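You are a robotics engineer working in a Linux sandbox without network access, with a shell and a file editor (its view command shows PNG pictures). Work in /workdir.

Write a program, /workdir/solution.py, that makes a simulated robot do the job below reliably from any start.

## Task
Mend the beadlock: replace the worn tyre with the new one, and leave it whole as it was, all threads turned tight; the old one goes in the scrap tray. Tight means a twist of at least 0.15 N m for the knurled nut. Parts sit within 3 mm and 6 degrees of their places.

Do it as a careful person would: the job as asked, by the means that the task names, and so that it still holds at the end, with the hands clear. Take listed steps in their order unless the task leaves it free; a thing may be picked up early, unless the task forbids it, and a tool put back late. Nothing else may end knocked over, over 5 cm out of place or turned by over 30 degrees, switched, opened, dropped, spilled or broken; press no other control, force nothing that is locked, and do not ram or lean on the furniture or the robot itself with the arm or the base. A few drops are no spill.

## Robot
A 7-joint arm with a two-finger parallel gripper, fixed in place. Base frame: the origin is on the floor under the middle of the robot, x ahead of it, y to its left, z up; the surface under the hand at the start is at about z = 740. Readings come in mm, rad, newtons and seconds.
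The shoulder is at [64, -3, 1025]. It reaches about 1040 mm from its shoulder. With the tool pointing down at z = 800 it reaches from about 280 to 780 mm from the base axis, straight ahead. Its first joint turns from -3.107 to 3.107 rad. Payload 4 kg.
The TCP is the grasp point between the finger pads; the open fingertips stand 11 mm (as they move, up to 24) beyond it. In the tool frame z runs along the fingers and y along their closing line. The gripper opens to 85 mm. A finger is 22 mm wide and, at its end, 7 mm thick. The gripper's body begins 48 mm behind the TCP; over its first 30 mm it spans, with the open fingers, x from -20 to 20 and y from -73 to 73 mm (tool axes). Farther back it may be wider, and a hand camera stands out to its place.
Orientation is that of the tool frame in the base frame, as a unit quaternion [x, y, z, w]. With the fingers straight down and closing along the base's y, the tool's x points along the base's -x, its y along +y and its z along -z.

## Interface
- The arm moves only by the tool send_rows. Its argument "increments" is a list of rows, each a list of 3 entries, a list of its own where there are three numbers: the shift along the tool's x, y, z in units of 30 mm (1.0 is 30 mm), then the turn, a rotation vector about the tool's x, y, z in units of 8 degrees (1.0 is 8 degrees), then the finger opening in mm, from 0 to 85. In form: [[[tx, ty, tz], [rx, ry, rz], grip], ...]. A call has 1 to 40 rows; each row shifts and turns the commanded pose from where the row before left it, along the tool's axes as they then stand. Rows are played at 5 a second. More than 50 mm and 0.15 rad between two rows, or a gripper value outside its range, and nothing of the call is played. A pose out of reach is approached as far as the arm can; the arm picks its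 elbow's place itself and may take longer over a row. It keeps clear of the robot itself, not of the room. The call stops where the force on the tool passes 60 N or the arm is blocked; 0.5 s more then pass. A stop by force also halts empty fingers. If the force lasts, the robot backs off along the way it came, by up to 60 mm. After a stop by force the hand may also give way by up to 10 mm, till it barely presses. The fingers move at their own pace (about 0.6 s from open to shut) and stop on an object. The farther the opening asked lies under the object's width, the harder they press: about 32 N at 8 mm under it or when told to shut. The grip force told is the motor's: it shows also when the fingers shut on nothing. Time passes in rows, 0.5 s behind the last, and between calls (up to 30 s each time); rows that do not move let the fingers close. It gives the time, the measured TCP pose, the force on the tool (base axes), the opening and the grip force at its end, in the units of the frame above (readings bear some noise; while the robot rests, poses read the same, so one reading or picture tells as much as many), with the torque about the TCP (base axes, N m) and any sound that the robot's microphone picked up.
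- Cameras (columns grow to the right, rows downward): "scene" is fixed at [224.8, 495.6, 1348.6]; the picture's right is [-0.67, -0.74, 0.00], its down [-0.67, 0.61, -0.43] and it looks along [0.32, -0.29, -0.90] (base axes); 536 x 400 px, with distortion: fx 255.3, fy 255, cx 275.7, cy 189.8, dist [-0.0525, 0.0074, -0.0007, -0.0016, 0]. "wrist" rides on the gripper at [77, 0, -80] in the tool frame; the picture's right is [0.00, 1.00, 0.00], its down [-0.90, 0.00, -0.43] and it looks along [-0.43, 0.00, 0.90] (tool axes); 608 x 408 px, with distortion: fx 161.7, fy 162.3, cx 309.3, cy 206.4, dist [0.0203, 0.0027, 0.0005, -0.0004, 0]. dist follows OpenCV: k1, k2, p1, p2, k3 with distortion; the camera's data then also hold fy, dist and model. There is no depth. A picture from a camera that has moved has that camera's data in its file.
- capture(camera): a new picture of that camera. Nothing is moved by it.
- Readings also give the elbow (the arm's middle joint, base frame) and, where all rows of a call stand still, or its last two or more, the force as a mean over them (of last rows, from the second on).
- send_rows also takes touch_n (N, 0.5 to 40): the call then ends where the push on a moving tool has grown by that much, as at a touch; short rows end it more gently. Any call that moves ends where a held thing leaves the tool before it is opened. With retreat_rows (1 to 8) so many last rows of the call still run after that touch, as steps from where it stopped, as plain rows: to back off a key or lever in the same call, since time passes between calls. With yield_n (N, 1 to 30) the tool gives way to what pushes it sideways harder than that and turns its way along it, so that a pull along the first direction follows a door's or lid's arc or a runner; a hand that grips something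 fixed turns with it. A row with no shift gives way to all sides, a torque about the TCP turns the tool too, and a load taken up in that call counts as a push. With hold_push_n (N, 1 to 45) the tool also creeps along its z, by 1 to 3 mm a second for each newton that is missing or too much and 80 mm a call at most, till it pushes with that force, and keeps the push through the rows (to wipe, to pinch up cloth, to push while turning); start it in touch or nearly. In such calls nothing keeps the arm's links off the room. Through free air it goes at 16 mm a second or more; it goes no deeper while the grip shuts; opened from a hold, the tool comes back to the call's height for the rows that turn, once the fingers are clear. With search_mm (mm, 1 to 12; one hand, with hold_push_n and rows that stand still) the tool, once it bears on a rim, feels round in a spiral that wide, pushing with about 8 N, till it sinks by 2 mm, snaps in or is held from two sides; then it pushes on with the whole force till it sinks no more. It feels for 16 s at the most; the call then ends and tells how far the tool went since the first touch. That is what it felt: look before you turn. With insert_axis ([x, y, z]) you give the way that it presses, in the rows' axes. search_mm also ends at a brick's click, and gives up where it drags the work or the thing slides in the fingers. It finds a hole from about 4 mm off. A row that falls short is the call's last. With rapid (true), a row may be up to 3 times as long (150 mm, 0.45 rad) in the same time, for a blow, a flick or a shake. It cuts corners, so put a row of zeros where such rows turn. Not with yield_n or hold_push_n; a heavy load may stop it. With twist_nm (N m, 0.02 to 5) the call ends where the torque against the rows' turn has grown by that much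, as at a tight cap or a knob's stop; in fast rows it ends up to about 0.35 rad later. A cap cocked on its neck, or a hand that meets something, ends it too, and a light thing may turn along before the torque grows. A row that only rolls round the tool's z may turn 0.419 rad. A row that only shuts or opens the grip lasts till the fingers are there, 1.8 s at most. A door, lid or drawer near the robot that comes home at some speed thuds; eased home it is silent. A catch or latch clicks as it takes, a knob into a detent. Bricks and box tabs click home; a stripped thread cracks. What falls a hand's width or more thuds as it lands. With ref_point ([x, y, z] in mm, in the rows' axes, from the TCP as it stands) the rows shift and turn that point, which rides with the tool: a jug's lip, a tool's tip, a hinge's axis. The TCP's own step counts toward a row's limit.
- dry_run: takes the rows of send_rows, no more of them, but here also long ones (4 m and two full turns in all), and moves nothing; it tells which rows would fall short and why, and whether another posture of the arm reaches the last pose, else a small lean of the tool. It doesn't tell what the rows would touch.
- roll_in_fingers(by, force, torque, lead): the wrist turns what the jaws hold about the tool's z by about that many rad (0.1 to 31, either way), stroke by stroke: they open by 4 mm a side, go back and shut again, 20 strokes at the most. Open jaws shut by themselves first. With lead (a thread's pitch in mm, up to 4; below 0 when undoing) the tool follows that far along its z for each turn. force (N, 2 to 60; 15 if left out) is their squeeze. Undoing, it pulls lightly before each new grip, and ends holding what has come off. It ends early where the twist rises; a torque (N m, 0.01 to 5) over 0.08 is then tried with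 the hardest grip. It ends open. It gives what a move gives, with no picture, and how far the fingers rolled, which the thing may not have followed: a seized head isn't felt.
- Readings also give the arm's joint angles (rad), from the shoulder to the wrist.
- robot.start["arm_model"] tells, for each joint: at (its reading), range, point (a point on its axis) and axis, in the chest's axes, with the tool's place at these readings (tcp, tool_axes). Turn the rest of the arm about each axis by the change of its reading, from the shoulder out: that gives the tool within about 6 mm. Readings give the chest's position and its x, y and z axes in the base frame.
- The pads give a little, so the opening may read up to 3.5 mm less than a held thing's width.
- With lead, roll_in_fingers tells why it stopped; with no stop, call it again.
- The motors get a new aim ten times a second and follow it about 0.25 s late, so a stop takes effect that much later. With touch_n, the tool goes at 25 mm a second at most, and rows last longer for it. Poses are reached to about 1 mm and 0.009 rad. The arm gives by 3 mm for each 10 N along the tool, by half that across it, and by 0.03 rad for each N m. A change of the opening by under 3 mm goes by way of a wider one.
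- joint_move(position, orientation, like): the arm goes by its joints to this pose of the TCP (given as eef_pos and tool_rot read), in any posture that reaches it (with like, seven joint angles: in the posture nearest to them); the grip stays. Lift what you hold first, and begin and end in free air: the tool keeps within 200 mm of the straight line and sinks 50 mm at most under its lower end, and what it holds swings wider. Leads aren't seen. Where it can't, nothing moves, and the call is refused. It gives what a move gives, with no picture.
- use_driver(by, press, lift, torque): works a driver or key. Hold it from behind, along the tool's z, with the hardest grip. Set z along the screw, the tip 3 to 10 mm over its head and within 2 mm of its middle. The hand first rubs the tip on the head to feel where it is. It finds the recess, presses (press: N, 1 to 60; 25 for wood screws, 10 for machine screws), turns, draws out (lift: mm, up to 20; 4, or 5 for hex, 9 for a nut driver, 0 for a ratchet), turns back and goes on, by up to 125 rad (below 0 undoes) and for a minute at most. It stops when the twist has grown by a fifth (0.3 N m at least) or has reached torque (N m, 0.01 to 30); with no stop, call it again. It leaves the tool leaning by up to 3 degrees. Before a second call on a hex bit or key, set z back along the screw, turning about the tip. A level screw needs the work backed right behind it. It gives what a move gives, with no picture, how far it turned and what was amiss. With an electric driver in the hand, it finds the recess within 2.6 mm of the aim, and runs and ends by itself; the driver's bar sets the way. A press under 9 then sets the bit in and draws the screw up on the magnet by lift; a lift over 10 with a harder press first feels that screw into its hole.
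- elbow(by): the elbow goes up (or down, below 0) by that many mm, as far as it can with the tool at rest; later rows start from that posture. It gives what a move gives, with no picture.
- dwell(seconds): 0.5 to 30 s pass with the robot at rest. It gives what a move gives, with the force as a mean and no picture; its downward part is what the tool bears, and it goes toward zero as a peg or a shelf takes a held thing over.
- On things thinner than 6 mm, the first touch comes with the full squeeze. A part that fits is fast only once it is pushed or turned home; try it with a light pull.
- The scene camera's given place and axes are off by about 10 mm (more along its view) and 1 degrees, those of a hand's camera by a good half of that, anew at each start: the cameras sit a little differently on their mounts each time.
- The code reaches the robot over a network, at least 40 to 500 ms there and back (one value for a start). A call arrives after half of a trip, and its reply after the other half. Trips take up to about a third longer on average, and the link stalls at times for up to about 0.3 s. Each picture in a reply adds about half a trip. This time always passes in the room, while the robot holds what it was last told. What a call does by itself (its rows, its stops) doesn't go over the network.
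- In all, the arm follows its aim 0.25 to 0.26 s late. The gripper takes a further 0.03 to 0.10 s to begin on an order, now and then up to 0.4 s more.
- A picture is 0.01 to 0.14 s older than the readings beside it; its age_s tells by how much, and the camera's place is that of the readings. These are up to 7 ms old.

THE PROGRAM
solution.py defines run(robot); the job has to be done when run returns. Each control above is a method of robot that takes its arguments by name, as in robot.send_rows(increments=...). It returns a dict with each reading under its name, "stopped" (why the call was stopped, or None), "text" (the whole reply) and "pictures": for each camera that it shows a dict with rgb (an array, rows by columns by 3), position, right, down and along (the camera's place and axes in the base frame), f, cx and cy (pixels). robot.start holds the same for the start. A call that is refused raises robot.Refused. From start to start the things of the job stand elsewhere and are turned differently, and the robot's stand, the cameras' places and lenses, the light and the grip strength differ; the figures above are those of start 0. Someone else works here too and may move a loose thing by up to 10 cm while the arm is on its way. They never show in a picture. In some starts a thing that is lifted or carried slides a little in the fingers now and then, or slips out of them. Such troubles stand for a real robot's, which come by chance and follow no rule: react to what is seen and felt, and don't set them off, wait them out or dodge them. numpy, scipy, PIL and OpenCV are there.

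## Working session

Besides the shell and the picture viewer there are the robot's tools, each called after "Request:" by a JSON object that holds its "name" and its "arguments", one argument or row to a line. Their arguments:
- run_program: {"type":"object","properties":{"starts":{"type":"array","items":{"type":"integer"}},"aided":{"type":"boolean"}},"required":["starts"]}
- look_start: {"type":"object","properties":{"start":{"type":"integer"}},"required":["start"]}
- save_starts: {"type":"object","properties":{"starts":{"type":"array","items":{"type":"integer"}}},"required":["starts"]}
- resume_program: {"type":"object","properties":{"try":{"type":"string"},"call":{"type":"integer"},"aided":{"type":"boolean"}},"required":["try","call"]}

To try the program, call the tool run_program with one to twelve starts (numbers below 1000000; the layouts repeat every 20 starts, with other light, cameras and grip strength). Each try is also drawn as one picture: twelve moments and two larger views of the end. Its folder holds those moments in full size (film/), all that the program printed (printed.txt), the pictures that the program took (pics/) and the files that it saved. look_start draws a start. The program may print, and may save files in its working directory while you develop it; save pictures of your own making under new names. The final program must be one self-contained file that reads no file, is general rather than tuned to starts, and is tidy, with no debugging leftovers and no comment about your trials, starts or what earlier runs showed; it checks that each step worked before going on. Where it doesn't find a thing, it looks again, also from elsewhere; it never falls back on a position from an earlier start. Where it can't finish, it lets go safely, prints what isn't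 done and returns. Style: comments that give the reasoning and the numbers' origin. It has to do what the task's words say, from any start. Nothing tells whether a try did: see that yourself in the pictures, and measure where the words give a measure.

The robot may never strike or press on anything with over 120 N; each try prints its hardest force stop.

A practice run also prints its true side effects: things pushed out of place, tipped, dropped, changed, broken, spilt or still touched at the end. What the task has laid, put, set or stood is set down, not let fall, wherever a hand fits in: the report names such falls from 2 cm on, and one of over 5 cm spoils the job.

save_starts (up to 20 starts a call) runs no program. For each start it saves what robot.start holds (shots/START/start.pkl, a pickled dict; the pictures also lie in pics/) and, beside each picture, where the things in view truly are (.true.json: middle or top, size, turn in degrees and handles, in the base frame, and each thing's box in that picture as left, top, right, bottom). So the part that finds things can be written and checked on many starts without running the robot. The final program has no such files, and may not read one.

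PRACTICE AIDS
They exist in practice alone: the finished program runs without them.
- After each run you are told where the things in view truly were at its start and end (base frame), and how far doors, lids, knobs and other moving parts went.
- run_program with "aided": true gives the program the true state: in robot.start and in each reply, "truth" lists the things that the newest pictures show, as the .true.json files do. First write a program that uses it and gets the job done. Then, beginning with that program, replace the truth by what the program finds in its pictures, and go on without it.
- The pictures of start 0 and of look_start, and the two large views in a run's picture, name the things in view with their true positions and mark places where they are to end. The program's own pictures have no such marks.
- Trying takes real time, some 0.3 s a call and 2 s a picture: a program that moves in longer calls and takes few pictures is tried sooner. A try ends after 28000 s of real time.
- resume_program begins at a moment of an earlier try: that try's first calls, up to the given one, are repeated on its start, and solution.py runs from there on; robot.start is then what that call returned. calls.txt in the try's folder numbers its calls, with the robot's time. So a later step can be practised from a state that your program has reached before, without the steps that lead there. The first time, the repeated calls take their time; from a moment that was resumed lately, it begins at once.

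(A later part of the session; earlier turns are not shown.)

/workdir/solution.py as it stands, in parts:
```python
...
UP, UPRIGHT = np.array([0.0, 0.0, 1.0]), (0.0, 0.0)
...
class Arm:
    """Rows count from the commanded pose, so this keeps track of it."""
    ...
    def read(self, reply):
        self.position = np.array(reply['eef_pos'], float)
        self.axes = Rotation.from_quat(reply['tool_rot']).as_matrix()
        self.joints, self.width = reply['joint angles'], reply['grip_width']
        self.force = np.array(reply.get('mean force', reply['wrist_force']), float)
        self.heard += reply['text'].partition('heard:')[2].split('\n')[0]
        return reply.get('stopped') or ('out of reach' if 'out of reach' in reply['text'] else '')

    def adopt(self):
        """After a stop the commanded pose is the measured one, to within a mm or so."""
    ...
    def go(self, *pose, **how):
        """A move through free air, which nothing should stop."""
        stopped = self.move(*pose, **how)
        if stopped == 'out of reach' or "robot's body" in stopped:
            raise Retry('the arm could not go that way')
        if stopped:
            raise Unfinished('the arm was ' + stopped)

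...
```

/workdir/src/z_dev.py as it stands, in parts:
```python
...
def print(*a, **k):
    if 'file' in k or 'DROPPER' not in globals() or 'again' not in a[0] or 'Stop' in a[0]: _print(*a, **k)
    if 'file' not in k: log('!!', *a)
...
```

```bash
cd /workdir && cat > src/x_exp9.py <<'EOF'

def run(robot):
    arm = Arm(robot); yaw = arm.yaw
    def twist(n=14):
        v = [robot.dwell(seconds=0.5)['torque'][2] for _ in range(n)]
        return '%.2f~%.2f' % (np.mean(v), np.std(v))
    def nut():
        t = [t for t in robot.capture(camera='wrist')['truth'] if t['name'] == 'knurled nut']
        return t and t[0]['yaw']
    arm.opening = 46.0
    print('open', twist(4), nut())
    arm.go(opening=0, rest=5); print('shut', twist(), nut(), arm.width)
    for d in (1, 2, 3, 4, 6, 9, 12, 16, 20, 25, 30, 36, 42):
        arm.go(yaw=yaw + np.radians(d), rest=1)
        print('%d deg' % d, twist(), nut(), end=' | ')
    print()
    for d in (36, 30, 25, 20, 16, 12, 9, 6, 3, 0, -3, -6):
        arm.go(yaw=yaw + np.radians(d), rest=1)
        print('%d deg' % d, twist(), nut(), end=' | ')
EOF
cat src/[a-d]_*.py src/x_exp9.py > solution.py; tail -3 runs/050_start104/calls.txt
```

```text
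204 889.1 s capture
205 926.8 s roll_in_fingers
206 927.2 s capture
```

Request:
{"name": "resume_program", "arguments": {
  "try": "050_start104",
  "call": 205,
  "aided": true
}}

```text
start 104: the program ran to its end; ended at 1474 s after 421 calls; force stops 0; side effects: ty nut is still touched; picture: runs/051_start104/film.png
truly, at the start (base frame, mm): inner rim middle [330.0, 467.0, 772.0], turned 0.0 degrees; new tyre middle [180.0, 515.0, 762.0], turned 168.0 degrees; outer rim middle [330.0, 467.0, 806.0], turned 0.0 degrees; knurled nut middle [330.0, 467.0, 830.0], turned 0.0 degrees; hub cap middle [330.0, 467.0, 842.0], turned 0.0 degrees; worn tyre middle [330.0, 467.0, 785.0], turned 0.0 degrees; scrap tray top [486.0, 518.0, 744.0], turned 9.0 degrees; scrap tray middle [486.0, 518.0, 753.0], turned 9.0 degrees
truly, at the end (base frame, mm): inner rim middle [330.0, 467.0, 772.0], turned -3.0 degrees; new tyre middle [330.0, 467.0, 785.0], turned 151.0 degrees; outer rim middle [330.0, 467.0, 806.0], turned 2.0 degrees; brass hub weight middle [330.0, 467.0, 820.0], turned 3.0 degrees; knurled nut middle [330.0, 467.0, 829.0], turned 152.0 degrees; hub cap middle [330.0, 348.0, 746.0], turned -21.0 degrees; worn tyre middle [489.0, 518.0, 766.0], turned -10.0 degrees; scrap tray top [487.0, 519.0, 744.0], turned 9.0 degrees; scrap tray middle [487.0, 519.0, 753.0], turned 9.0 degrees; leaflet middle [384.0, 762.0, 873.0], turned 7.0 degrees; green jerry can middle [694.0, 517.0, 764.0], turned -7.0 degrees; thumb nut middle [707.0, 447.0, 748.0], turned 0.0 degrees; sand ladder middle [720.0, 383.0, 752.0], turned 0.0 degrees; ladder rest middle [720.0, 352.0, 745.0], turned 0.0 degrees; sand ladder middle [720.0, 321.0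, 752.0], turned 0.0 degrees; red jerry can middle [760.0, 510.0, 764.0], turned 4.0 degrees
open -0.00~0.01 148.0
shut 0.15~0.10 148.0 29.1
1 deg 0.13~0.07 148.0 | 2 deg 0.05~0.09 148.0 | 3 deg 0.00~0.08 148.0 | 4 deg -0.05~0.08 148.0 | 6 deg -0.10~0.07 149.0 | 9 deg -0.14~0.06 151.0 | 12 deg -0.16~0.05 153.0 | 16 deg -0.13~0.05 158.0 | 20 deg -0.10~0.05 163.0 | 25 deg -0.09~0.06 168.0 | 30 deg -0.03~0.03 173.0 | 36 deg -0.02~0.04 179.0 | 42 deg -0.00~0.05 -175.0 | 
36 deg 0.02~0.03 180.0 | 30 deg 0.01~0.04 174.0 | 25 deg 0.04~0.05 170.0 | 20 deg 0.09~0.07 166.0 | 16 deg 0.09~0.09 163.0 | 12 deg 0.14~0.07 159.0 | 9 deg 0.14~0.06 157.0 | 6 deg 0.18~0.10 154.0 | 3 deg 0.15~0.11 153.0 | 0 deg 0.14~0.08 152.0 | -3 deg 0.11~0.09 152.0 | -6 deg 0.02~0.09 152.0 |
```

```bash
cd /workdir && cat > src/x_exp10.py <<'EOF'

def run(robot):
    arm = Arm(robot); yaw = arm.yaw; p0 = arm.position.copy()
    def twist(n=8):
        o = [robot.dwell(seconds=0.5) for _ in range(n)]
        v = [x['torque'][2] for x in o]
        return '%.2f~%.2f w%.1f g%.0f' % (np.mean(v), np.std(v), o[-1]['grip_width'], o[-1]['grasp_force'])
    def nut():
        t = [t for t in robot.capture(camera='wrist')['truth'] if t['name'] == 'knurled nut']
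        return t and t[0]['yaw']
    arm.opening = 46.0
    for dz, op in ((0, 0), (0, 21), (0, 25), (-3, 0), (-6, 0), (-9, 0), (-12, 0), (3, 0)):
        arm.go(opening=46, rest=3)
        arm.go(p0 + dz * UP, yaw, rest=1)
        arm.go(opening=op, rest=5); print(dz, op, 'shut', twist(), nut())
    arm.go(opening=46, rest=3)
EOF
cat src/[a-d]_*.py src/x_exp10.py > solution.py
```

```text
(no output)
```

Request:
{"name": "resume_program", "arguments": {
  "try": "045_start104",
  "call": 189,
  "aided": true
}}

```text
start 104: the program ran to its end; ended at 880 s after 97 calls; force stops 0; side effects: none; picture: runs/052_start104/film.png
truly, at the start (base frame, mm): inner rim middle [330.0, 467.0, 772.0], turned 0.0 degrees; new tyre middle [180.0, 515.0, 762.0], turned 168.0 degrees; outer rim middle [330.0, 467.0, 806.0], turned 0.0 degrees; knurled nut middle [330.0, 467.0, 830.0], turned 0.0 degrees; hub cap middle [330.0, 467.0, 842.0], turned 0.0 degrees; worn tyre middle [330.0, 467.0, 785.0], turned 0.0 degrees; scrap tray top [486.0, 518.0, 744.0], turned 9.0 degrees; scrap tray middle [486.0, 518.0, 753.0], turned 9.0 degrees
truly, at the end (base frame, mm): inner rim middle [330.0, 467.0, 772.0], turned -3.0 degrees; new tyre middle [330.0, 467.0, 785.0], turned 151.0 degrees; outer rim middle [330.0, 467.0, 806.0], turned 3.0 degrees; brass hub weight middle [330.0, 467.0, 820.0], turned 4.0 degrees; knurled nut middle [330.0, 467.0, 829.0], turned 164.0 degrees; hub cap middle [330.0, 348.0, 746.0], turned -21.0 degrees; worn tyre middle [489.0, 518.0, 766.0], turned -10.0 degrees; scrap tray top [487.0, 519.0, 744.0], turned 9.0 degrees; scrap tray middle [487.0, 519.0, 753.0], turned 9.0 degrees; leaflet middle [384.0,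 762.0, 873.0], turned 7.0 degrees; green jerry can middle [694.0, 517.0, 764.0], turned -7.0 degrees; thumb nut middle [707.0, 447.0, 748.0], turned 0.0 degrees; sand ladder middle [720.0, 383.0, 752.0], turned 0.0 degrees; ladder rest middle [720.0, 352.0, 745.0], turned 0.0 degrees; sand ladder middle [720.0, 321.0, 752.0], turned 0.0 degrees; red jerry can middle [760.0, 510.0, 764.0], turned 4.0 degrees
0 0 shut 0.03~0.05 w28.6 g38 164.0
0 21 shut 0.03~0.05 w28.8 g37 164.0
0 25 shut 0.03~0.07 w28.8 g15 164.0
-3 0 shut 0.03~0.08 w28.8 g38 164.0
-6 0 shut 0.08~0.06 w28.7 g38 164.0
-9 0 shut 0.04~0.07 w28.7 g38 164.0
-12 0 shut 0.01~0.10 w28.7 g38 164.0
3 0 shut 0.03~0.09 w29.0 g38 164.0
```

```bash
cd /workdir && cat > src/x_exp11.py <<'EOF'

def run(robot):
    arm = Arm(robot); yaw = arm.yaw; p0 = arm.position.copy()
    def nut():
        t = [t for t in robot.capture(camera='wrist')['truth'] if t['name'] == 'knurled nut']
        return t and t[0]['yaw']
    def roll(**k):
        o = robot.roll_in_fingers(**k); arm.read(o); arm.adopt()
        ex = [l[:40] for l in o['text'].split('\n') if l.startswith(('fingers', 'strokes', 'stopped', 'heard'))]
        print(k, 't%.0f' % o['t'], ex, 'yaw %.2f' % arm.yaw, nut())
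    arm.opening = 46.0
    roll(by=0.5, force=60, torque=0.8)
    roll(by=0.5, force=60, torque=0.8)
    roll(by=0.5, force=60, torque=0.8)
    roll(by=1.5, force=60, torque=0.8)
    arm.go(p0 - 6 * UP, rest=1)
    roll(by=0.5, force=60, torque=0.8)
    roll(by=0.5, force=60, torque=0.8)
    roll(by=1.5, force=60, torque=0.8)
    arm.go(p0 - 11 * UP, rest=1)
    roll(by=0.5, force=60, torque=0.8)
    roll(by=1.5, force=60, torque=0.8)
EOF
cat src/[a-d]_*.py src/x_exp11.py > solution.py
```

```text
(no output)
```

Request:
{"name": "resume_program", "arguments": {
  "try": "045_start104",
  "call": 189,
  "aided": true
}}

```text
start 104: the program ran to its end; ended at 857 s after 20 calls; force stops 0; side effects: none; picture: runs/053_start104/film.png
truly, at the start (base frame, mm): inner rim middle [330.0, 467.0, 772.0], turned 0.0 degrees; new tyre middle [180.0, 515.0, 762.0], turned 168.0 degrees; outer rim middle [330.0, 467.0, 806.0], turned 0.0 degrees; knurled nut middle [330.0, 467.0, 830.0], turned 0.0 degrees; hub cap middle [330.0, 467.0, 842.0], turned 0.0 degrees; worn tyre middle [330.0, 467.0, 785.0], turned 0.0 degrees; scrap tray top [486.0, 518.0, 744.0], turned 9.0 degrees; scrap tray middle [486.0, 518.0, 753.0], turned 9.0 degrees
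truly, at the end (base frame, mm): inner rim middle [330.0, 467.0, 772.0], turned -3.0 degrees; new tyre middle [330.0, 467.0, 785.0], turned 151.0 degrees; outer rim middle [330.0, 467.0, 806.0], turned 2.0 degrees; brass hub weight middle [330.0, 467.0, 820.0], turned 4.0 degrees; knurled nut middle [330.0, 467.0, 829.0], turned 151.0 degrees; hub cap middle [330.0, 348.0, 746.0], turned -21.0 degrees; worn tyre middle [489.0, 518.0, 766.0], turned -10.0 degrees; scrap tray top [487.0, 519.0, 744.0], turned 9.0 degrees; scrap tray middle [487.0, 519.0, 753.0], turned 9.0 degrees; leaflet middle [384.0, 762.0, 873.0], turned 7.0 degrees; green jerry can middle [694.0, 517.0, 764.0], turned -7.0 degrees; thumb nut middle [707.0, 447.0, 748.0], turned 0.0 degrees; sand ladder middle [720.0, 383.0, 752.0], turned 0.0 degrees; ladder rest middle [720.0, 352.0, 745.0], turned 0.0 degrees; sand ladder middle [720.0, 321.0, 752.0], turned 0.0 degrees; red jerry can middle [760.0, 510.0, 764.0], turned 4.0 degrees
{'by': 0.5, 'force': 60, 'torque': 0.8} t754 ['fingers rolled: 0.506', 'strokes: 1'] yaw 0.01 154.0
{'by': 0.5, 'force': 60, 'torque': 0.8} t760 ['fingers rolled: 0.506', 'strokes: 1'] yaw -0.50 154.0
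{'by': 0.5, 'force': 60, 'torque': 0.8} t767 ['fingers rolled: 0.506', 'strokes: 1'] yaw -0.99 154.0
{'by': 1.5, 'force': 60, 'torque': 0.8} t784 ['fingers rolled: 1.501', 'strokes: 2'] yaw -1.44 153.0
{'by': 0.5, 'force': 60, 'torque': 0.8} t792 ['fingers rolled: 0.506', 'strokes: 1'] yaw -1.93 153.0
{'by': 0.5, 'force': 60, 'torque': 0.8} t798 ['fingers rolled: 0.506', 'strokes: 1'] yaw -2.44 152.0
{'by': 1.5, 'force': 60, 'torque': 0.8} t823 ['fingers rolled: 1.501', 'strokes: 2'] yaw -1.81 152.0
{'by': 0.5, 'force': 60, 'torque': 0.8} t831 ['fingers rolled: 0.506', 'strokes: 1'] yaw -2.32 151.0
{'by': 1.5, 'force': 60, 'torque': 0.8} t856 ['fingers rolled: 1.501', 'strokes: 2'] yaw -1.72 151.0
```

```bash
cd /workdir && cat > src/x_exp12.py <<'EOF'

def run(robot):
    arm = Arm(robot); yaw = arm.yaw
    def twist(n=14):
        v = [robot.dwell(seconds=0.5)['torque'][2] for _ in range(n)]
        return '%.2f~%.2f' % (np.mean(v), np.std(v))
    def nut():
        t = [t for t in robot.capture(camera='wrist')['truth'] if t['name'] == 'knurled nut']
        return t and t[0]['yaw']
    arm.opening = 0.0
    print('shut', twist(), nut(), arm.width, robot.start['grasp_force'], np.degrees(yaw))
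    for d in (2, 4, 6, 9, 12, 16, 20, 25, 30, 36, 42, 50, 60):
        arm.go(yaw=yaw + np.radians(d), rest=1)
        print('%d deg' % d, twist(), nut(), end=' | ')
EOF
cat src/[a-d]_*.py src/x_exp12.py > solution.py; grep -h -o "grasp_force: [0-9.]*" -r runs/04[45]*/ 2>/dev/null | head
```

```text
(no output)
```

Request:
{"name": "resume_program", "arguments": {
  "try": "045_start104",
  "call": 38,
  "aided": true
}}

```text
start 104: the program ran to its end; ended at 349 s after 223 calls; force stops 0; side effects: ty nut is still touched; picture: runs/054_start104/film.png
truly, at the start (base frame, mm): inner rim middle [330.0, 467.0, 772.0], turned 0.0 degrees; new tyre middle [180.0, 515.0, 762.0], turned 168.0 degrees; outer rim middle [330.0, 467.0, 806.0], turned 0.0 degrees; knurled nut middle [330.0, 467.0, 830.0], turned 0.0 degrees; hub cap middle [330.0, 467.0, 842.0], turned 0.0 degrees; worn tyre middle [330.0, 467.0, 785.0], turned 0.0 degrees; scrap tray top [486.0, 518.0, 744.0], turned 9.0 degrees; scrap tray middle [486.0, 518.0, 753.0], turned 9.0 degrees
truly, at the end (base frame, mm): inner rim middle [330.0, 467.0, 772.0], turned 0.0 degrees; new tyre middle [180.0, 515.0, 762.0], turned 168.0 degrees; outer rim middle [330.0, 467.0, 806.0], turned 0.0 degrees; brass hub weight middle [330.0, 467.0, 820.0], turned 0.0 degrees; knurled nut middle [330.0, 467.0, 830.0], turned 60.0 degrees; hub cap middle [330.0, 348.0, 746.0], turned -21.0 degrees; worn tyre middle [330.0, 467.0, 785.0], turned 0.0 degrees; scrap tray top [486.0, 518.0, 744.0], turned 9.0 degrees; scrap tray middle [486.0, 518.0, 753.0], turned 9.0 degrees; leaflet middle [384.0, 762.0, 873.0], turned 7.0 degrees; green jerry can middle [694.0, 517.0, 764.0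], turned -7.0 degrees; thumb nut middle [707.0, 447.0, 748.0], turned 0.0 degrees; sand ladder middle [720.0, 383.0, 752.0], turned 0.0 degrees; ladder rest middle [720.0, 352.0, 745.0], turned 0.0 degrees; sand ladder middle [720.0, 321.0, 752.0], turned 0.0 degrees; red jerry can middle [760.0, 510.0, 764.0], turned 4.0 degrees
shut 0.00~0.02 0.0 29.9 37.5 -29.545447919038597
2 deg -0.16~0.03 2.0 | 4 deg -0.16~0.03 4.0 | 6 deg -0.17~0.02 5.0 | 9 deg -0.09~0.02 8.0 | 12 deg -0.13~0.03 11.0 | 16 deg -0.06~0.02 15.0 | 20 deg -0.06~0.03 19.0 | 25 deg -0.01~0.01 25.0 | 30 deg 0.00~0.02 29.0 | 36 deg 0.02~0.02 35.0 | 42 deg 0.00~0.01 41.0 | 50 deg 0.00~0.03 49.0 | 60 deg -0.00~0.01 60.0 |
```

```bash
cd /workdir && cat > src/x_exp13.py <<'EOF'

def run(robot):
    np.set_printoptions(precision=2, suppress=True, linewidth=200)
    arm = Arm(robot); yaw = arm.yaw
    def twist(n=10):
        o = [robot.dwell(seconds=0.5) for _ in range(n)]
        v = np.array([[*x['wrist_force'], *x['torque'], x['grip_width']] for x in o])
        return v.mean(0), v.std(0), np.array(o[-1]['eef_pos'])
    def nut():
        t = [t for t in robot.capture(camera='wrist')['truth'] if t['name'] == 'knurled nut']
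        return t and t[0]
    arm.opening = 46.0
    print('as is', *twist(6), nut())
    arm.go(opening=0, rest=5); print('shut', *twist(), nut()['yaw'])
    for d in (10, 20):
        arm.go(yaw=yaw + np.radians(d), rest=1)
        print('%d deg' % d, *twist(), nut()['yaw'])
EOF
cat src/[a-d]_*.py src/x_exp13.py > solution.py
```

```text
(no output)
```

Request:
{"name": "resume_program", "arguments": {
  "try": "045_start104",
  "call": 39,
  "aided": true
}}

```text
start 104: the program ran to its end; ended at 188 s after 43 calls; force stops 0; side effects: ty nut is still touched; picture: runs/055_start104/film.png
truly, at the start (base frame, mm): inner rim middle [330.0, 467.0, 772.0], turned 0.0 degrees; new tyre middle [180.0, 515.0, 762.0], turned 168.0 degrees; outer rim middle [330.0, 467.0, 806.0], turned 0.0 degrees; knurled nut middle [330.0, 467.0, 830.0], turned 0.0 degrees; hub cap middle [330.0, 467.0, 842.0], turned 0.0 degrees; worn tyre middle [330.0, 467.0, 785.0], turned 0.0 degrees; scrap tray top [486.0, 518.0, 744.0], turned 9.0 degrees; scrap tray middle [486.0, 518.0, 753.0], turned 9.0 degrees
truly, at the end (base frame, mm): inner rim middle [330.0, 467.0, 772.0], turned 0.0 degrees; new tyre middle [180.0, 515.0, 762.0], turned 168.0 degrees; outer rim middle [330.0, 467.0, 806.0], turned 0.0 degrees; brass hub weight middle [330.0, 467.0, 820.0], turned 0.0 degrees; knurled nut middle [330.0, 467.0, 832.0], turned 130.0 degrees; hub cap middle [330.0, 348.0, 746.0], turned -21.0 degrees; worn tyre middle [330.0, 467.0, 785.0], turned 0.0 degrees; scrap tray top [486.0, 518.0, 744.0], turned 9.0 degrees; scrap tray middle [486.0, 518.0, 753.0], turned 9.0 degrees; leaflet middle [384.0, 762.0, 873.0], turned 7.0 degrees; green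 jerry can middle [694.0, 517.0, 764.0], turned -7.0 degrees; thumb nut middle [707.0, 447.0, 748.0], turned 0.0 degrees; sand ladder middle [720.0, 383.0, 752.0], turned 0.0 degrees; ladder rest middle [720.0, 352.0, 745.0], turned 0.0 degrees; sand ladder middle [720.0, 321.0, 752.0], turned 0.0 degrees; red jerry can middle [760.0, 510.0, 764.0], turned 4.0 degrees
as is [ 0.28  0.07  0.02 -0.01  0.01  0.   44.7 ] [0.69 0.29 0.45 0.01 0.01 0.02 0.  ] [329.8 467.3 852.2] {'name': 'knurled nut', 'centre': [330.0, 467.0, 832.0], 'size': [30.0, 30.0, 11.0], 'yaw': 110.0, 'tilt': 0, 'foot_top_z': [826.0, 837.0]}
shut [ 0.16  0.03  0.07  0.02  0.02 -0.   29.9 ] [0.47 0.39 0.35 0.02 0.02 0.02 0.  ] [329.8 467.3 852.3] 110.0
10 deg [ 0.03 -0.25 -0.07 -0.01  0.01  0.02 29.9 ] [0.57 0.4  0.42 0.01 0.01 0.02 0.  ] [329.8 467.3 852.3] 120.0
20 deg [-0.32 -0.14  0.28 -0.01  0.03  0.   29.9 ] [0.31 0.63 0.28 0.02 0.02 0.02 0.  ] [329.7 467.4 852.4] 130.0
```

Request:
{"name": "resume_program", "arguments": {
  "try": "045_start104",
  "call": 186,
  "aided": true
}}

```text
start 104: the program ran to its end; ended at 662 s after 43 calls; force stops 0; side effects: ty nut is still touched; picture: runs/056_start104/film.png
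truly, at the start (base frame, mm): inner rim middle [330.0, 467.0, 772.0], turned 0.0 degrees; new tyre middle [180.0, 515.0, 762.0], turned 168.0 degrees; outer rim middle [330.0, 467.0, 806.0], turned 0.0 degrees; knurled nut middle [330.0, 467.0, 830.0], turned 0.0 degrees; hub cap middle [330.0, 467.0, 842.0], turned 0.0 degrees; worn tyre middle [330.0, 467.0, 785.0], turned 0.0 degrees; scrap tray top [486.0, 518.0, 744.0], turned 9.0 degrees; scrap tray middle [486.0, 518.0, 753.0], turned 9.0 degrees
truly, at the end (base frame, mm): inner rim middle [330.0, 467.0, 772.0], turned -3.0 degrees; new tyre middle [330.0, 467.0, 785.0], turned 151.0 degrees; outer rim middle [330.0, 467.0, 806.0], turned 4.0 degrees; brass hub weight middle [330.0, 467.0, 820.0], turned 4.0 degrees; knurled nut middle [330.0, 467.0, 833.0], turned -164.0 degrees; hub cap middle [330.0, 348.0, 746.0], turned -21.0 degrees; worn tyre middle [488.0, 518.0, 766.0], turned -10.0 degrees; scrap tray top [486.0, 517.0, 744.0], turned 9.0 degrees; scrap tray middle [486.0, 517.0, 753.0], turned 9.0 degrees; leaflet middle [384.0, 762.0, 873.0], turned 7.0 degrees; green jerry can middle [694.0, 517.0, 764.0], turned -7.0 degrees; thumb nut middle [707.0, 447.0, 748.0], turned 0.0 degrees; sand ladder middle [720.0, 383.0, 752.0], turned 0.0 degrees; ladder rest middle [720.0, 352.0, 745.0], turned 0.0 degrees; sand ladder middle [720.0, 321.0, 752.0], turned 0.0 degrees; red jerry can middle [760.0, 510.0, 764.0], turned 4.0 degrees
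as is [ 0.28  0.07  0.02 -0.01  0.01  0.   43.9 ] [0.69 0.29 0.45 0.01 0.01 0.02 0.  ] [330.  467.  852.9] {'name': 'knurled nut', 'centre': [330.0, 467.0, 833.0], 'size': [30.0, 30.0, 11.0], 'yaw': 176.0, 'tilt': 0, 'foot_top_z': [828.0, 839.0]}
shut [-0.14  0.15 -0.05  0.01 -0.01 -0.01 29.1 ] [0.47 0.41 0.36 0.02 0.02 0.02 0.  ] [330.  467.1 853. ] 176.0
10 deg [ 0.16 -0.13 -0.16 -0.02  0.    0.02 29.1 ] [0.55 0.39 0.43 0.01 0.01 0.02 0.  ] [330.  467.1 853. ] -174.0
20 deg [ 0.07 -0.53  2.87  0.01  0.04  0.01 29.1 ] [0.3  0.63 0.29 0.02 0.02 0.02 0.  ] [330.  467.1 853. ] -164.0
```

Request:
{"name": "resume_program", "arguments": {
  "try": "045_start104",
  "call": 189,
  "aided": true
}}

```text
start 104: the program ran to its end; ended at 804 s after 43 calls; force stops 0; side effects: ty nut is still touched; picture: runs/057_start104/film.png
truly, at the start (base frame, mm): inner rim middle [330.0, 467.0, 772.0], turned 0.0 degrees; new tyre middle [180.0, 515.0, 762.0], turned 168.0 degrees; outer rim middle [330.0, 467.0, 806.0], turned 0.0 degrees; knurled nut middle [330.0, 467.0, 830.0], turned 0.0 degrees; hub cap middle [330.0, 467.0, 842.0], turned 0.0 degrees; worn tyre middle [330.0, 467.0, 785.0], turned 0.0 degrees; scrap tray top [486.0, 518.0, 744.0], turned 9.0 degrees; scrap tray middle [486.0, 518.0, 753.0], turned 9.0 degrees
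truly, at the end (base frame, mm): inner rim middle [330.0, 467.0, 772.0], turned -3.0 degrees; new tyre middle [330.0, 467.0, 785.0], turned 151.0 degrees; outer rim middle [330.0, 467.0, 806.0], turned 3.0 degrees; brass hub weight middle [330.0, 467.0, 820.0], turned 4.0 degrees; knurled nut middle [330.0, 467.0, 829.0], turned -177.0 degrees; hub cap middle [330.0, 348.0, 746.0], turned -21.0 degrees; worn tyre middle [489.0, 518.0, 766.0], turned -10.0 degrees; scrap tray top [487.0, 519.0, 744.0], turned 9.0 degrees; scrap tray middle [487.0, 519.0, 753.0], turned 9.0 degrees; leaflet middle [384.0, 762.0, 873.0], turned 7.0 degrees; green jerry can middle [694.0, 517.0, 764.0], turned -7.0 degrees; thumb nut middle [707.0, 447.0, 748.0], turned 0.0 degrees; sand ladder middle [720.0, 383.0, 752.0], turned 0.0 degrees; ladder rest middle [720.0, 352.0, 745.0], turned 0.0 degrees; sand ladder middle [720.0, 321.0, 752.0], turned 0.0 degrees; red jerry can middle [760.0, 510.0, 764.0], turned 4.0 degrees
as is [ 0.28  0.07  0.02 -0.01  0.01  0.   43.9 ] [0.69 0.29 0.45 0.01 0.01 0.02 0.  ] [329.7 467.3 849.3] {'name': 'knurled nut', 'centre': [330.0, 467.0, 829.0], 'size': [30.0, 30.0, 11.0], 'yaw': 164.0, 'tilt': 0, 'foot_top_z': [824.0, 835.0]}
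shut [-0.3   0.09  0.74  0.03  0.01  0.06 28.7 ] [0.48 0.65 0.89 0.04 0.08 0.07 0.  ] [329.7 467.3 849.3] 164.0
10 deg [-0.28 -0.46  0.23  0.02  0.02 -0.03 28.7 ] [0.68 0.51 0.73 0.09 0.08 0.1  0.  ] [329.9 467.3 849.3] 173.0
20 deg [ 2.03  2.21  0.03  0.13  0.03 -0.01 29.2 ] [0.58 0.22 0.37 0.05 0.08 0.05 0.  ] [329.7 467.4 849.4] -177.0
```

```bash
cd /workdir && for d in runs/044_* runs/040_*; do echo -n "$d: "; grep -o "nut\[[^]]*\] y-\?[0-9]* t[0-9a-zA-Z]*" $d/log.txt | sed -n '1p;$p' | tr '\n' ' '; grep "roll" $d/log.txt | grep -o "fingers rolled: [-0-9.]*" | awk '{printf "%s ", $3}'; echo; done; grep -n roll runs/044_start22/log.txt | cut -c1-260
```

```text
runs/044_start22: nut[230,567,830] y0 t0 nut[230,567,829] y158 t0 -14.155 -12.741 -12.566 14.137 12.566 12.566 0.785 
runs/044_start24: nut[330,467,830] y0 t0 nut[330,467,829] y53 t0 -14.504 -12.566 -12.566 14.486 12.566 12.566 1.99 
runs/044_start30: nut[330,517,830] y0 t0 nut[330,517,829] y157 t0 -14.329 -12.566 -12.566 14.312 12.566 12.566 0.471 
runs/044_start31: nut[330,517,830] y0 t0 nut[330,517,829] y54 t0 -14.329 -12.566 -12.566 14.312 12.566 12.566 0.017 
runs/044_start32: nut[330,467,830] y0 t0 nut[330,467,829] y67 t0 -14.504 -12.566 -12.566 14.486 12.566 12.566 0.192 
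runs/044_start33: nut[330,467,830] y0 t0 nut[330,467,829] y145 t0 -14.504 -12.566 -12.392 14.486 12.566 12.566 0.384 
runs/044_start34: nut[417,-380,830] y-90 t0 nut[417,-380,829] y-31 t0 -14.504 -12.566 -12.566 14.486 12.566 12.566 0.017 
runs/044_start35: nut[230,517,830] y0 t0 nut[230,517,829] y161 t0 -14.329 -12.566 -12.566 14.486 12.566 12.566 0.017 
runs/044_start37: nut[280,517,830] y0 t0 nut[280,517,829] y142 t0 -14.329 -12.566 -12.566 14.312 12.566 12.566 0.175 
runs/044_start38: nut[330,467,830] y0 t0 nut[330,467,829] y20 t0 -14.504 -12.566 -12.392 14.486 12.566 12.566 0.384 
runs/044_start39: nut[280,517,830] y0 t0 nut[280,517,829] y-159 t0 -14.329 -12.566 -12.566 14.312 12.566 12.566 0.192 
runs/044_start42: nut[230,567,830] y0 t0 nut[230,567,829] y160 t0 -14.155 -12.566 -12.741 14.137 12.566 12.741 0.017 
runs/040_start16: nut[280,517,830] y0 t0 nut[280,517,829] y53 t0 -14.329 -12.566 -12.566 14.312 12.566 12.566 0.035 
runs/040_start20: nut[330,517,830] y0 t0 nut[330,517,829] y-45 t0 -14.329 -12.566 -12.566 14.312 12.566 12.566 0.297 
runs/040_start21: nut[417,-430,830] y-90 t0 nut[417,-430,829] y-49 t0 -14.329 -12.566 -12.566 14.312 12.566 12.566 0.471 
runs/040_start22: nut[230,567,830] y0 t0 nut[111,567,745] y152 t0 -14.155 -12.741 -12.566 
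runs/040_start23: nut[417,-330,830] y-90 t0 nut[417,-330,829] y-24 t0 -14.661 -12.566 -12.566 14.661 12.566 11.903 
runs/040_start24: nut[330,467,830] y0 t0 nut[330,467,829] y56 t0 -14.504 -12.566 -12.566 14.486 12.566 12.566 0.367 
runs/040_start25: nut[430,517,830] y0 t0 nut[430,517,829] y75 t0 -13.98 -12.741 -12.566 13.963 15.882 9.477 
runs/040_start26: nut[330,467,830] y0 t0 nut[330,467,829] y96 t0 -14.504 -12.392 -12.566 14.486 15.708 9.652 
runs/040_start27: nut[330,567,830] y0 t0 nut[330,567,829] y167 t0 -13.98 -12.741 -12.566 13.963 12.566 12.566 0.471 
runs/040_start28: nut[417,-380,830] y-90 t0 nut[417,-380,829] y-32 t0 -14.504 -12.566 -12.566 14.486 12.566 12.566 0.035 
runs/040_start29: nut[230,517,830] y0 t0 nut[230,517,829] y157 t0 -14.329 -12.566 -12.566 14.486 12.566 12.601 
runs/040_start30: nut[330,517,830] y0 t0 nut[330,517,829] y47 t0 -14.329 -12.566 -12.566 14.312 12.566 12.793 
54:39 t129 roll {'by': -31, 'force': 30, 'lead': np.int64(-1)} -> 230.1 566.5 851.3 y-1.86 F 0.0 0.0 0.1 w44.3 j3 -0.7 j7 2.7 fingers rolled: -14.155 / strokes: 6
55:40 t199 roll {'by': -31, 'force': 30, 'lead': np.int64(-1)} -> 230.4 566.3 853.4 y-1.69 F -0.0 -0.1 -0.2 w44.3 j3 -0.9 j7 2.8 fingers rolled: -12.741 / strokes: 5
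56:41 t267 roll {'by': -31, 'force': 30, 'lead': np.int64(-1)} -> 231.0 566.9 860.5 y-1.70 F 0.0 0.3 0.0 w28.9 j3 -0.9 j7 2.8 fingers rolled: -12.566 / strokes: 5 / stopped: it has come off its thread and is still held
259:187 t594 roll {'by': 31, 'force': 30, 'lead': np.int64(1), 'torque': 0.33} -> 230.5 567.6 852.2 y-1.86 F -0.1 0.1 -0.0 w44.7 j3 0.5 j7 -2.9 fingers rolled: 14.137 / strokes: 6
260:188 t655 roll {'by': 31, 'force': 30, 'lead': np.int64(1), 'torque': 0.33} -> 230.1 566.9 850.8 y-1.87 F -0.2 0.1 0.1 w44.7 j3 0.5 j7 -2.9 fingers rolled: 12.566 / strokes: 5
261:189 t715 roll {'by': 31, 'force': 30, 'lead': np.int64(1), 'torque': 0.33} -> 229.8 566.5 849.6 y-1.87 F -0.1 0.1 -0.1 w44.7 j3 0.5 j7 -2.9 fingers rolled: 12.566 / strokes: 5
262:190 t739 roll {'by': 31, 'force': 30, 'lead': np.int64(1), 'torque': 0.33} -> 230.0 566.8 849.8 y0.34 F -0.1 0.0 0.0 w44.4  fingers rolled: 0.785 / strokes: 2 / stopped: the twist at the wrist rose to the torque asked for
```

```bash
cd /workdir && cat > src/x_exp14.py <<'EOF'

def run(robot):
    np.set_printoptions(precision=2, suppress=True, linewidth=200)
    arm = Arm(robot); yaw = arm.yaw
    def twist(n=6):
        o = [robot.dwell(seconds=0.5) for _ in range(n)]
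        v = np.array([x['torque'] for x in o])
        return '%.2f~%.3f' % (v[:, 2].mean(), np.sqrt(v.var(0).mean()))
    def nut():
        T = {t['name']: t for t in robot.capture(camera='wrist')['truth']}
        t = T['knurled nut']; w = T.get('brass hub weight', {})
        return t['yaw'], t['centre'][2], t['foot_top_z'], w.get('foot_top_z'), w.get('yaw')
    arm.opening = 0.0
    arm.go(opening=0, rest=5); print('shut', twist(), nut(), arm.joints[6])
    p = arm.aim.copy()
    for d in (15, 30, 45, 60, 80, 100, 120, 140, 160, 180, 200, 220):
        arm.go(p + d / 360 * UP, yaw=yaw + np.radians(d), rest=1)
        print('%d deg' % d, twist(), nut())
EOF
cat src/[a-d]_*.py src/x_exp14.py > solution.py
```

```text
(no output)
```

Request:
{"name": "resume_program", "arguments": {
  "try": "045_start104",
  "call": 189,
  "aided": true
}}

```text
start 104: the program ran to its end; ended at 881 s after 104 calls; force stops 0; side effects: ty nut is still touched; picture: runs/058_start104/film.png
truly, at the start (base frame, mm): inner rim middle [330.0, 467.0, 772.0], turned 0.0 degrees; new tyre middle [180.0, 515.0, 762.0], turned 168.0 degrees; outer rim middle [330.0, 467.0, 806.0], turned 0.0 degrees; knurled nut middle [330.0, 467.0, 830.0], turned 0.0 degrees; hub cap middle [330.0, 467.0, 842.0], turned 0.0 degrees; worn tyre middle [330.0, 467.0, 785.0], turned 0.0 degrees; scrap tray top [486.0, 518.0, 744.0], turned 9.0 degrees; scrap tray middle [486.0, 518.0, 753.0], turned 9.0 degrees
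truly, at the end (base frame, mm): inner rim middle [330.0, 467.0, 772.0], turned -3.0 degrees; new tyre middle [330.0, 467.0, 785.0], turned 151.0 degrees; outer rim middle [330.0, 467.0, 806.0], turned 3.0 degrees; brass hub weight middle [330.0, 467.0, 820.0], turned 4.0 degrees; knurled nut middle [330.0, 467.0, 830.0], turned 23.0 degrees; hub cap middle [330.0, 348.0, 746.0], turned -21.0 degrees; worn tyre middle [489.0, 518.0, 766.0], turned -10.0 degrees; scrap tray top [487.0, 519.0, 744.0], turned 9.0 degrees; scrap tray middle [487.0, 519.0, 753.0], turned 9.0 degrees; leaflet middle [384.0, 762.0, 873.0], turned 7.0 degrees; green jerry can middle [694.0, 517.0, 764.0], turned -7.0 degrees; thumb nut middle [707.0, 447.0, 748.0], turned 0.0 degrees; sand ladder middle [720.0, 383.0, 752.0], turned 0.0 degrees; ladder rest middle [720.0, 352.0, 745.0], turned 0.0 degrees; sand ladder middle [720.0, 321.0, 752.0], turned 0.0 degrees; red jerry can middle [760.0, 510.0, 764.0], turned 4.0 degrees
shut 0.05~0.085 (164.0, 829.0, [824.0, 835.0], [817.0, 824.0], 4.0) -0.599
15 deg -0.04~0.066 (178.0, 829.0, [824.0, 835.0], [817.0, 824.0], 4.0)
30 deg -0.03~0.024 (-167.0, 829.0, [824.0, 835.0], [817.0, 824.0], 4.0)
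45 deg -0.01~0.035 (-152.0, 829.0, [824.0, 835.0], [817.0, 824.0], 4.0)
60 deg -0.01~0.021 (-137.0, 829.0, [824.0, 835.0], [817.0, 824.0], 4.0)
80 deg 0.02~0.024 (-117.0, 830.0, [824.0, 835.0], [817.0, 824.0], 4.0)
100 deg 0.02~0.021 (-97.0, 830.0, [824.0, 835.0], [817.0, 824.0], 4.0)
120 deg -0.01~0.021 (-77.0, 830.0, [824.0, 835.0], [817.0, 824.0], 4.0)
140 deg -0.01~0.035 (-57.0, 830.0, [824.0, 835.0], [817.0, 824.0], 4.0)
160 deg -0.01~0.025 (-37.0, 830.0, [824.0, 835.0], [817.0, 824.0], 4.0)
180 deg 0.00~0.026 (-17.0, 830.0, [824.0, 835.0], [817.0, 824.0], 4.0)
200 deg -0.01~0.042 (3.0, 830.0, [824.0, 835.0], [817.0, 824.0], 4.0)
220 deg 0.00~0.030 (23.0, 830.0, [824.0, 835.0], [817.0, 824.0], 4.0)
```

Request:
{"name": "resume_program", "arguments": {
  "try": "045_start104",
  "call": 38,
  "aided": true
}}

```text
start 104: the program ran to its end; ended at 194 s after 104 calls; force stops 0; side effects: ty nut is still touched; picture: runs/059_start104/film.png
truly, at the start (base frame, mm): inner rim middle [330.0, 467.0, 772.0], turned 0.0 degrees; new tyre middle [180.0, 515.0, 762.0], turned 168.0 degrees; outer rim middle [330.0, 467.0, 806.0], turned 0.0 degrees; knurled nut middle [330.0, 467.0, 830.0], turned 0.0 degrees; hub cap middle [330.0, 467.0, 842.0], turned 0.0 degrees; worn tyre middle [330.0, 467.0, 785.0], turned 0.0 degrees; scrap tray top [486.0, 518.0, 744.0], turned 9.0 degrees; scrap tray middle [486.0, 518.0, 753.0], turned 9.0 degrees
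truly, at the end (base frame, mm): inner rim middle [330.0, 467.0, 772.0], turned 0.0 degrees; new tyre middle [180.0, 515.0, 762.0], turned 168.0 degrees; outer rim middle [330.0, 467.0, 806.0], turned 0.0 degrees; brass hub weight middle [330.0, 467.0, 820.0], turned 0.0 degrees; knurled nut middle [330.0, 467.0, 830.0], turned -140.0 degrees; hub cap middle [330.0, 348.0, 746.0], turned -21.0 degrees; worn tyre middle [330.0, 467.0, 785.0], turned 0.0 degrees; scrap tray top [486.0, 518.0, 744.0], turned 9.0 degrees; scrap tray middle [486.0, 518.0, 753.0], turned 9.0 degrees; leaflet middle [384.0, 762.0, 873.0], turned 7.0 degrees; green jerry can middle [694.0, 517.0, 764.0], turned -7.0 degrees; thumb nut middle [707.0, 447.0, 748.0], turned 0.0 degrees; sand ladder middle [720.0, 383.0, 752.0], turned 0.0 degrees; ladder rest middle [720.0, 352.0, 745.0], turned 0.0 degrees; sand ladder middle [720.0, 321.0, 752.0], turned 0.0 degrees; red jerry can middle [760.0, 510.0, 764.0], turned 4.0 degrees
shut 0.00~0.019 (0.0, 830.0, [824.0, 835.0], [817.0, 824.0], 0.0) -1.161
15 deg -0.06~0.018 (15.0, 830.0, [824.0, 835.0], [817.0, 824.0], 0.0)
30 deg 0.02~0.013 (30.0, 830.0, [824.0, 835.0], [817.0, 824.0], 0.0)
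45 deg 0.00~0.016 (45.0, 830.0, [824.0, 835.0], [817.0, 824.0], 0.0)
60 deg -0.01~0.022 (60.0, 830.0, [824.0, 835.0], [817.0, 824.0], 0.0)
80 deg -0.00~0.023 (80.0, 830.0, [824.0, 835.0], [817.0, 824.0], 0.0)
100 deg 0.01~0.020 (100.0, 830.0, [824.0, 835.0], [817.0, 824.0], 0.0)
120 deg -0.03~0.017 (120.0, 830.0, [824.0, 835.0], [817.0, 824.0], 0.0)
140 deg -0.00~0.023 (140.0, 830.0, [824.0, 836.0], [817.0, 824.0], 0.0)
160 deg 0.03~0.026 (160.0, 830.0, [825.0, 836.0], [817.0, 824.0], 0.0)
180 deg -0.01~0.022 (180.0, 830.0, [825.0, 836.0], [817.0, 824.0], 0.0)
200 deg -0.02~0.019 (-160.0, 830.0, [825.0, 836.0], [817.0, 824.0], 0.0)
220 deg -0.00~0.019 (-140.0, 830.0, [825.0, 836.0], [817.0, 824.0], 0.0)
```

```bash
cd /workdir && cat > src/x_exp15.py <<'EOF'

def run(robot):
    np.set_printoptions(precision=2, suppress=True, linewidth=200)
    arm = Arm(robot); yaw = arm.yaw
    def twist(n=6):
        o = [robot.dwell(seconds=0.5) for _ in range(n)]
        v = np.array([x['torque'] for x in o])
        return '%.2f~%.3f w%.1f' % (v[:, 2].mean(), np.sqrt(v.var(0).mean()), o[-1]['grip_width'])
    def nut():
        T = {t['name']: t for t in robot.capture(camera='wrist')['truth']}
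        t = T['knurled nut']; w = T.get('brass hub weight', {})
        return t['yaw'], t['centre'][2], w.get('yaw')
    arm.go(opening=46, rest=3)
    yaw += np.radians(15)
    arm.go(yaw=yaw, rest=1)
    arm.go(opening=0, rest=5); print('shut', twist(), nut(), arm.joints[6])
    for d in (3, 6, 9, 12, 16, 20, 25, 30, 36, 42, 50):
        arm.go(yaw=yaw - np.radians(d), rest=1)
        print('%d deg' % d, twist(), nut(), arm.heard)
EOF
cat src/[a-d]_*.py src/x_exp15.py > solution.py
```

```text
(no output)
```

Request:
{"name": "resume_program", "arguments": {
  "try": "045_start104",
  "call": 38,
  "aided": true
}}

```text
start 104: the program ran to its end; ended at 184 s after 98 calls; force stops 0; side effects: ty nut is still touched; picture: runs/060_start104/film.png
truly, at the start (base frame, mm): inner rim middle [330.0, 467.0, 772.0], turned 0.0 degrees; new tyre middle [180.0, 515.0, 762.0], turned 168.0 degrees; outer rim middle [330.0, 467.0, 806.0], turned 0.0 degrees; knurled nut middle [330.0, 467.0, 830.0], turned 0.0 degrees; hub cap middle [330.0, 467.0, 842.0], turned 0.0 degrees; worn tyre middle [330.0, 467.0, 785.0], turned 0.0 degrees; scrap tray top [486.0, 518.0, 744.0], turned 9.0 degrees; scrap tray middle [486.0, 518.0, 753.0], turned 9.0 degrees
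truly, at the end (base frame, mm): inner rim middle [330.0, 467.0, 772.0], turned 0.0 degrees; new tyre middle [180.0, 515.0, 762.0], turned 168.0 degrees; outer rim middle [330.0, 467.0, 806.0], turned 0.0 degrees; brass hub weight middle [330.0, 467.0, 820.0], turned 0.0 degrees; knurled nut middle [330.0, 467.0, 830.0], turned 0.0 degrees; hub cap middle [330.0, 348.0, 746.0], turned -21.0 degrees; worn tyre middle [330.0, 467.0, 785.0], turned 0.0 degrees; scrap tray top [486.0, 518.0, 744.0], turned 9.0 degrees; scrap tray middle [486.0, 518.0, 753.0], turned 9.0 degrees; leaflet middle [384.0, 762.0, 873.0], turned 7.0 degrees; green jerry can middle [694.0, 517.0, 764.0], turned -7.0 degrees; thumb nut middle [707.0, 447.0, 748.0], turned 0.0 degrees; sand ladder middle [720.0, 383.0, 752.0], turned 0.0 degrees; ladder rest middle [720.0, 352.0, 745.0], turned 0.0 degrees; sand ladder middle [720.0, 321.0, 752.0], turned 0.0 degrees; red jerry can middle [760.0, 510.0, 764.0], turned 4.0 degrees
shut -0.01~0.022 w28.7 (0.0, 830.0, 0.0) -0.927
3 deg 0.22~0.044 w29.5 (0.0, 830.0, 0.0) 
6 deg 0.32~0.055 w29.5 (0.0, 830.0, 0.0) 
9 deg 0.24~0.039 w29.5 (0.0, 830.0, 0.0) 
12 deg 0.16~0.055 w30.0 (0.0, 830.0, 0.0) 
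16 deg 0.09~0.036 w30.0 (0.0, 830.0, 0.0) 
20 deg 0.00~0.050 w30.0 (0.0, 830.0, 0.0) 
25 deg 0.00~0.040 w29.7 (0.0, 830.0, 0.0) 
30 deg 0.12~0.026 w29.2 (0.0, 830.0, 0.0) 
36 deg 0.29~0.051 w29.5 (0.0, 830.0, 0.0) 
42 deg 0.13~0.062 w29.8 (0.0, 830.0, 0.0) 
50 deg 0.03~0.042 w29.8 (0.0, 830.0, 0.0)
```

```bash
cd /workdir && cat > src/x_exp16.py <<'EOF'

def run(robot):
    arm = Arm(robot); p0 = arm.position.copy()
    def nut():
        t = [t for t in robot.capture(camera='wrist')['truth'] if t['name'] == 'knurled nut']
        return t and t[0]['yaw']
    def roll(**k):
        o = robot.roll_in_fingers(**k); arm.read(o); arm.adopt()
        ex = [l[:40] for l in o['text'].split('\n') if l.startswith(('fingers', 'strokes', 'stopped', 'heard'))]
        print(k, 't%.0f' % o['t'], ex, 'j7 %.2f' % arm.joints[6], nut())
    def spin(per_row, n, **k):
        arm.go(opening=46, rest=3)
        arm.go(p0, arm.yaw - arm.joints[6] + 1.5, rest=1)
        arm.go(opening=0, rest=4)
        o = robot.send_rows(increments=[[[0, 0, 0], [0, 0, per_row / 8], 0]] * n, **k); arm.read(o); arm.adopt()
        print('spin', per_row, n, k, o['stopped'], o['torque'], nut(), arm.heard)
    arm.opening = 46.0
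    print(nut())
    roll(by=3, force=60, torque=2)
    roll(by=3, force=60, torque=2)
    spin(2, 40); spin(2, 40)
    spin(8, 15); spin(8, 15)
    spin(23, 6); spin(23, 6)
    arm.go(opening=46, rest=3)
EOF
cat src/[a-d]_*.py src/x_exp16.py > solution.py
```

```text
(no output)
```

Request:
{"name": "resume_program", "arguments": {
  "try": "045_start104",
  "call": 38,
  "aided": true
}}

```text
start 104: the program ran to its end; ended at 184 s after 36 calls; force stops 0; side effects: none; picture: runs/061_start104/film.png
truly, at the start (base frame, mm): inner rim middle [330.0, 467.0, 772.0], turned 0.0 degrees; new tyre middle [180.0, 515.0, 762.0], turned 168.0 degrees; outer rim middle [330.0, 467.0, 806.0], turned 0.0 degrees; knurled nut middle [330.0, 467.0, 830.0], turned 0.0 degrees; hub cap middle [330.0, 467.0, 842.0], turned 0.0 degrees; worn tyre middle [330.0, 467.0, 785.0], turned 0.0 degrees; scrap tray top [486.0, 518.0, 744.0], turned 9.0 degrees; scrap tray middle [486.0, 518.0, 753.0], turned 9.0 degrees
truly, at the end (base frame, mm): inner rim middle [330.0, 467.0, 772.0], turned 0.0 degrees; new tyre middle [180.0, 515.0, 762.0], turned 168.0 degrees; outer rim middle [330.0, 467.0, 806.0], turned 0.0 degrees; brass hub weight middle [330.0, 467.0, 820.0], turned 0.0 degrees; knurled nut middle [330.0, 467.0, 830.0], turned 0.0 degrees; hub cap middle [330.0, 348.0, 746.0], turned -21.0 degrees; worn tyre middle [330.0, 467.0, 785.0], turned 0.0 degrees; scrap tray top [486.0, 518.0, 744.0], turned 9.0 degrees; scrap tray middle [486.0, 518.0, 753.0], turned 9.0 degrees; leaflet middle [384.0, 762.0, 873.0], turned 7.0 degrees; green jerry can middle [694.0, 517.0, 764.0], turned -7.0 degrees; thumb nut middle [707.0, 447.0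, 748.0], turned 0.0 degrees; sand ladder middle [720.0, 383.0, 752.0], turned 0.0 degrees; ladder rest middle [720.0, 352.0, 745.0], turned 0.0 degrees; sand ladder middle [720.0, 321.0, 752.0], turned 0.0 degrees; red jerry can middle [760.0, 510.0, 764.0], turned 4.0 degrees
0.0
{'by': 3, 'force': 60, 'torque': 2} t80 ['fingers rolled: 3.002', 'strokes: 3'] j7 -2.02 0.0
{'by': 3, 'force': 60, 'torque': 2} t99 ['fingers rolled: 3.002', 'strokes: 2'] j7 -2.87 0.0
spin 2 40 {} None [0.04, 0.02, 0.6] 0.0 
spin 2 40 {} None [-0.04, -0.01, 0.48] 0.0 
spin 8 15 {} None [-0.03, -0.03, 0.38] 0.0 
spin 8 15 {} None [-0.03, -0.02, 0.2] 0.0 
spin 23 6 {} None [0.01, -0.08, 0.42] 0.0 
spin 23 6 {} None [-0.01, 0.04, 0.28] 0.0
```

Request:
{"name": "resume_program", "arguments": {
  "try": "045_start104",
  "call": 189,
  "aided": true
}}

```text
start 104: the program ran to its end; ended at 870 s after 36 calls; force stops 0; side effects: none; picture: runs/062_start104/film.png
truly, at the start (base frame, mm): inner rim middle [330.0, 467.0, 772.0], turned 0.0 degrees; new tyre middle [180.0, 515.0, 762.0], turned 168.0 degrees; outer rim middle [330.0, 467.0, 806.0], turned 0.0 degrees; knurled nut middle [330.0, 467.0, 830.0], turned 0.0 degrees; hub cap middle [330.0, 467.0, 842.0], turned 0.0 degrees; worn tyre middle [330.0, 467.0, 785.0], turned 0.0 degrees; scrap tray top [486.0, 518.0, 744.0], turned 9.0 degrees; scrap tray middle [486.0, 518.0, 753.0], turned 9.0 degrees
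truly, at the end (base frame, mm): inner rim middle [330.0, 467.0, 772.0], turned -3.0 degrees; new tyre middle [330.0, 467.0, 785.0], turned 151.0 degrees; outer rim middle [330.0, 467.0, 806.0], turned 2.0 degrees; brass hub weight middle [330.0, 467.0, 820.0], turned 3.0 degrees; knurled nut middle [330.0, 467.0, 829.0], turned 148.0 degrees; hub cap middle [330.0, 348.0, 746.0], turned -21.0 degrees; worn tyre middle [489.0, 518.0, 766.0], turned -10.0 degrees; scrap tray top [487.0, 519.0, 744.0], turned 9.0 degrees; scrap tray middle [487.0, 519.0, 753.0], turned 9.0 degrees; leaflet middle [384.0, 762.0, 873.0], turned 7.0 degrees; green jerry can middle [694.0, 517.0, 764.0], turned -7.0 degrees; thumb nut middle [707.0, 447.0, 748.0], turned 0.0 degrees; sand ladder middle [720.0, 383.0, 752.0], turned 0.0 degrees; ladder rest middle [720.0, 352.0, 745.0], turned 0.0 degrees; sand ladder middle [720.0, 321.0, 752.0], turned 0.0 degrees; red jerry can middle [760.0, 510.0, 764.0], turned 4.0 degrees
164.0
{'by': 3, 'force': 60, 'torque': 2} t768 ['fingers rolled: 3.002', 'strokes: 3'] j7 -1.34 153.0
{'by': 3, 'force': 60, 'torque': 2} t787 ['fingers rolled: 3.002', 'strokes: 3'] j7 -2.10 152.0
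spin 2 40 {} None [0.03, 0.08, 0.08] 151.0 
spin 2 40 {} None [-0.07, 0.04, 0.36] 150.0 
spin 8 15 {} None [0.19, 0.11, 0.39] 149.0 
spin 8 15 {} None [0.14, 0.13, 0.32] 148.0 
spin 23 6 {} None [0.2, 0.04, 0.25] 148.0 
spin 23 6 {} None [0.13, -0.08, 0.29] 148.0
```

```bash
cd /workdir && cat > solution.py <<'EOF'
def run(robot):
    o = robot.send_rows(increments=[[[0, 0, 0], [0, 0, 0], 0]] * 6)
    print('grip', o['grasp_force'])
EOF
```

```text
(no output)
```

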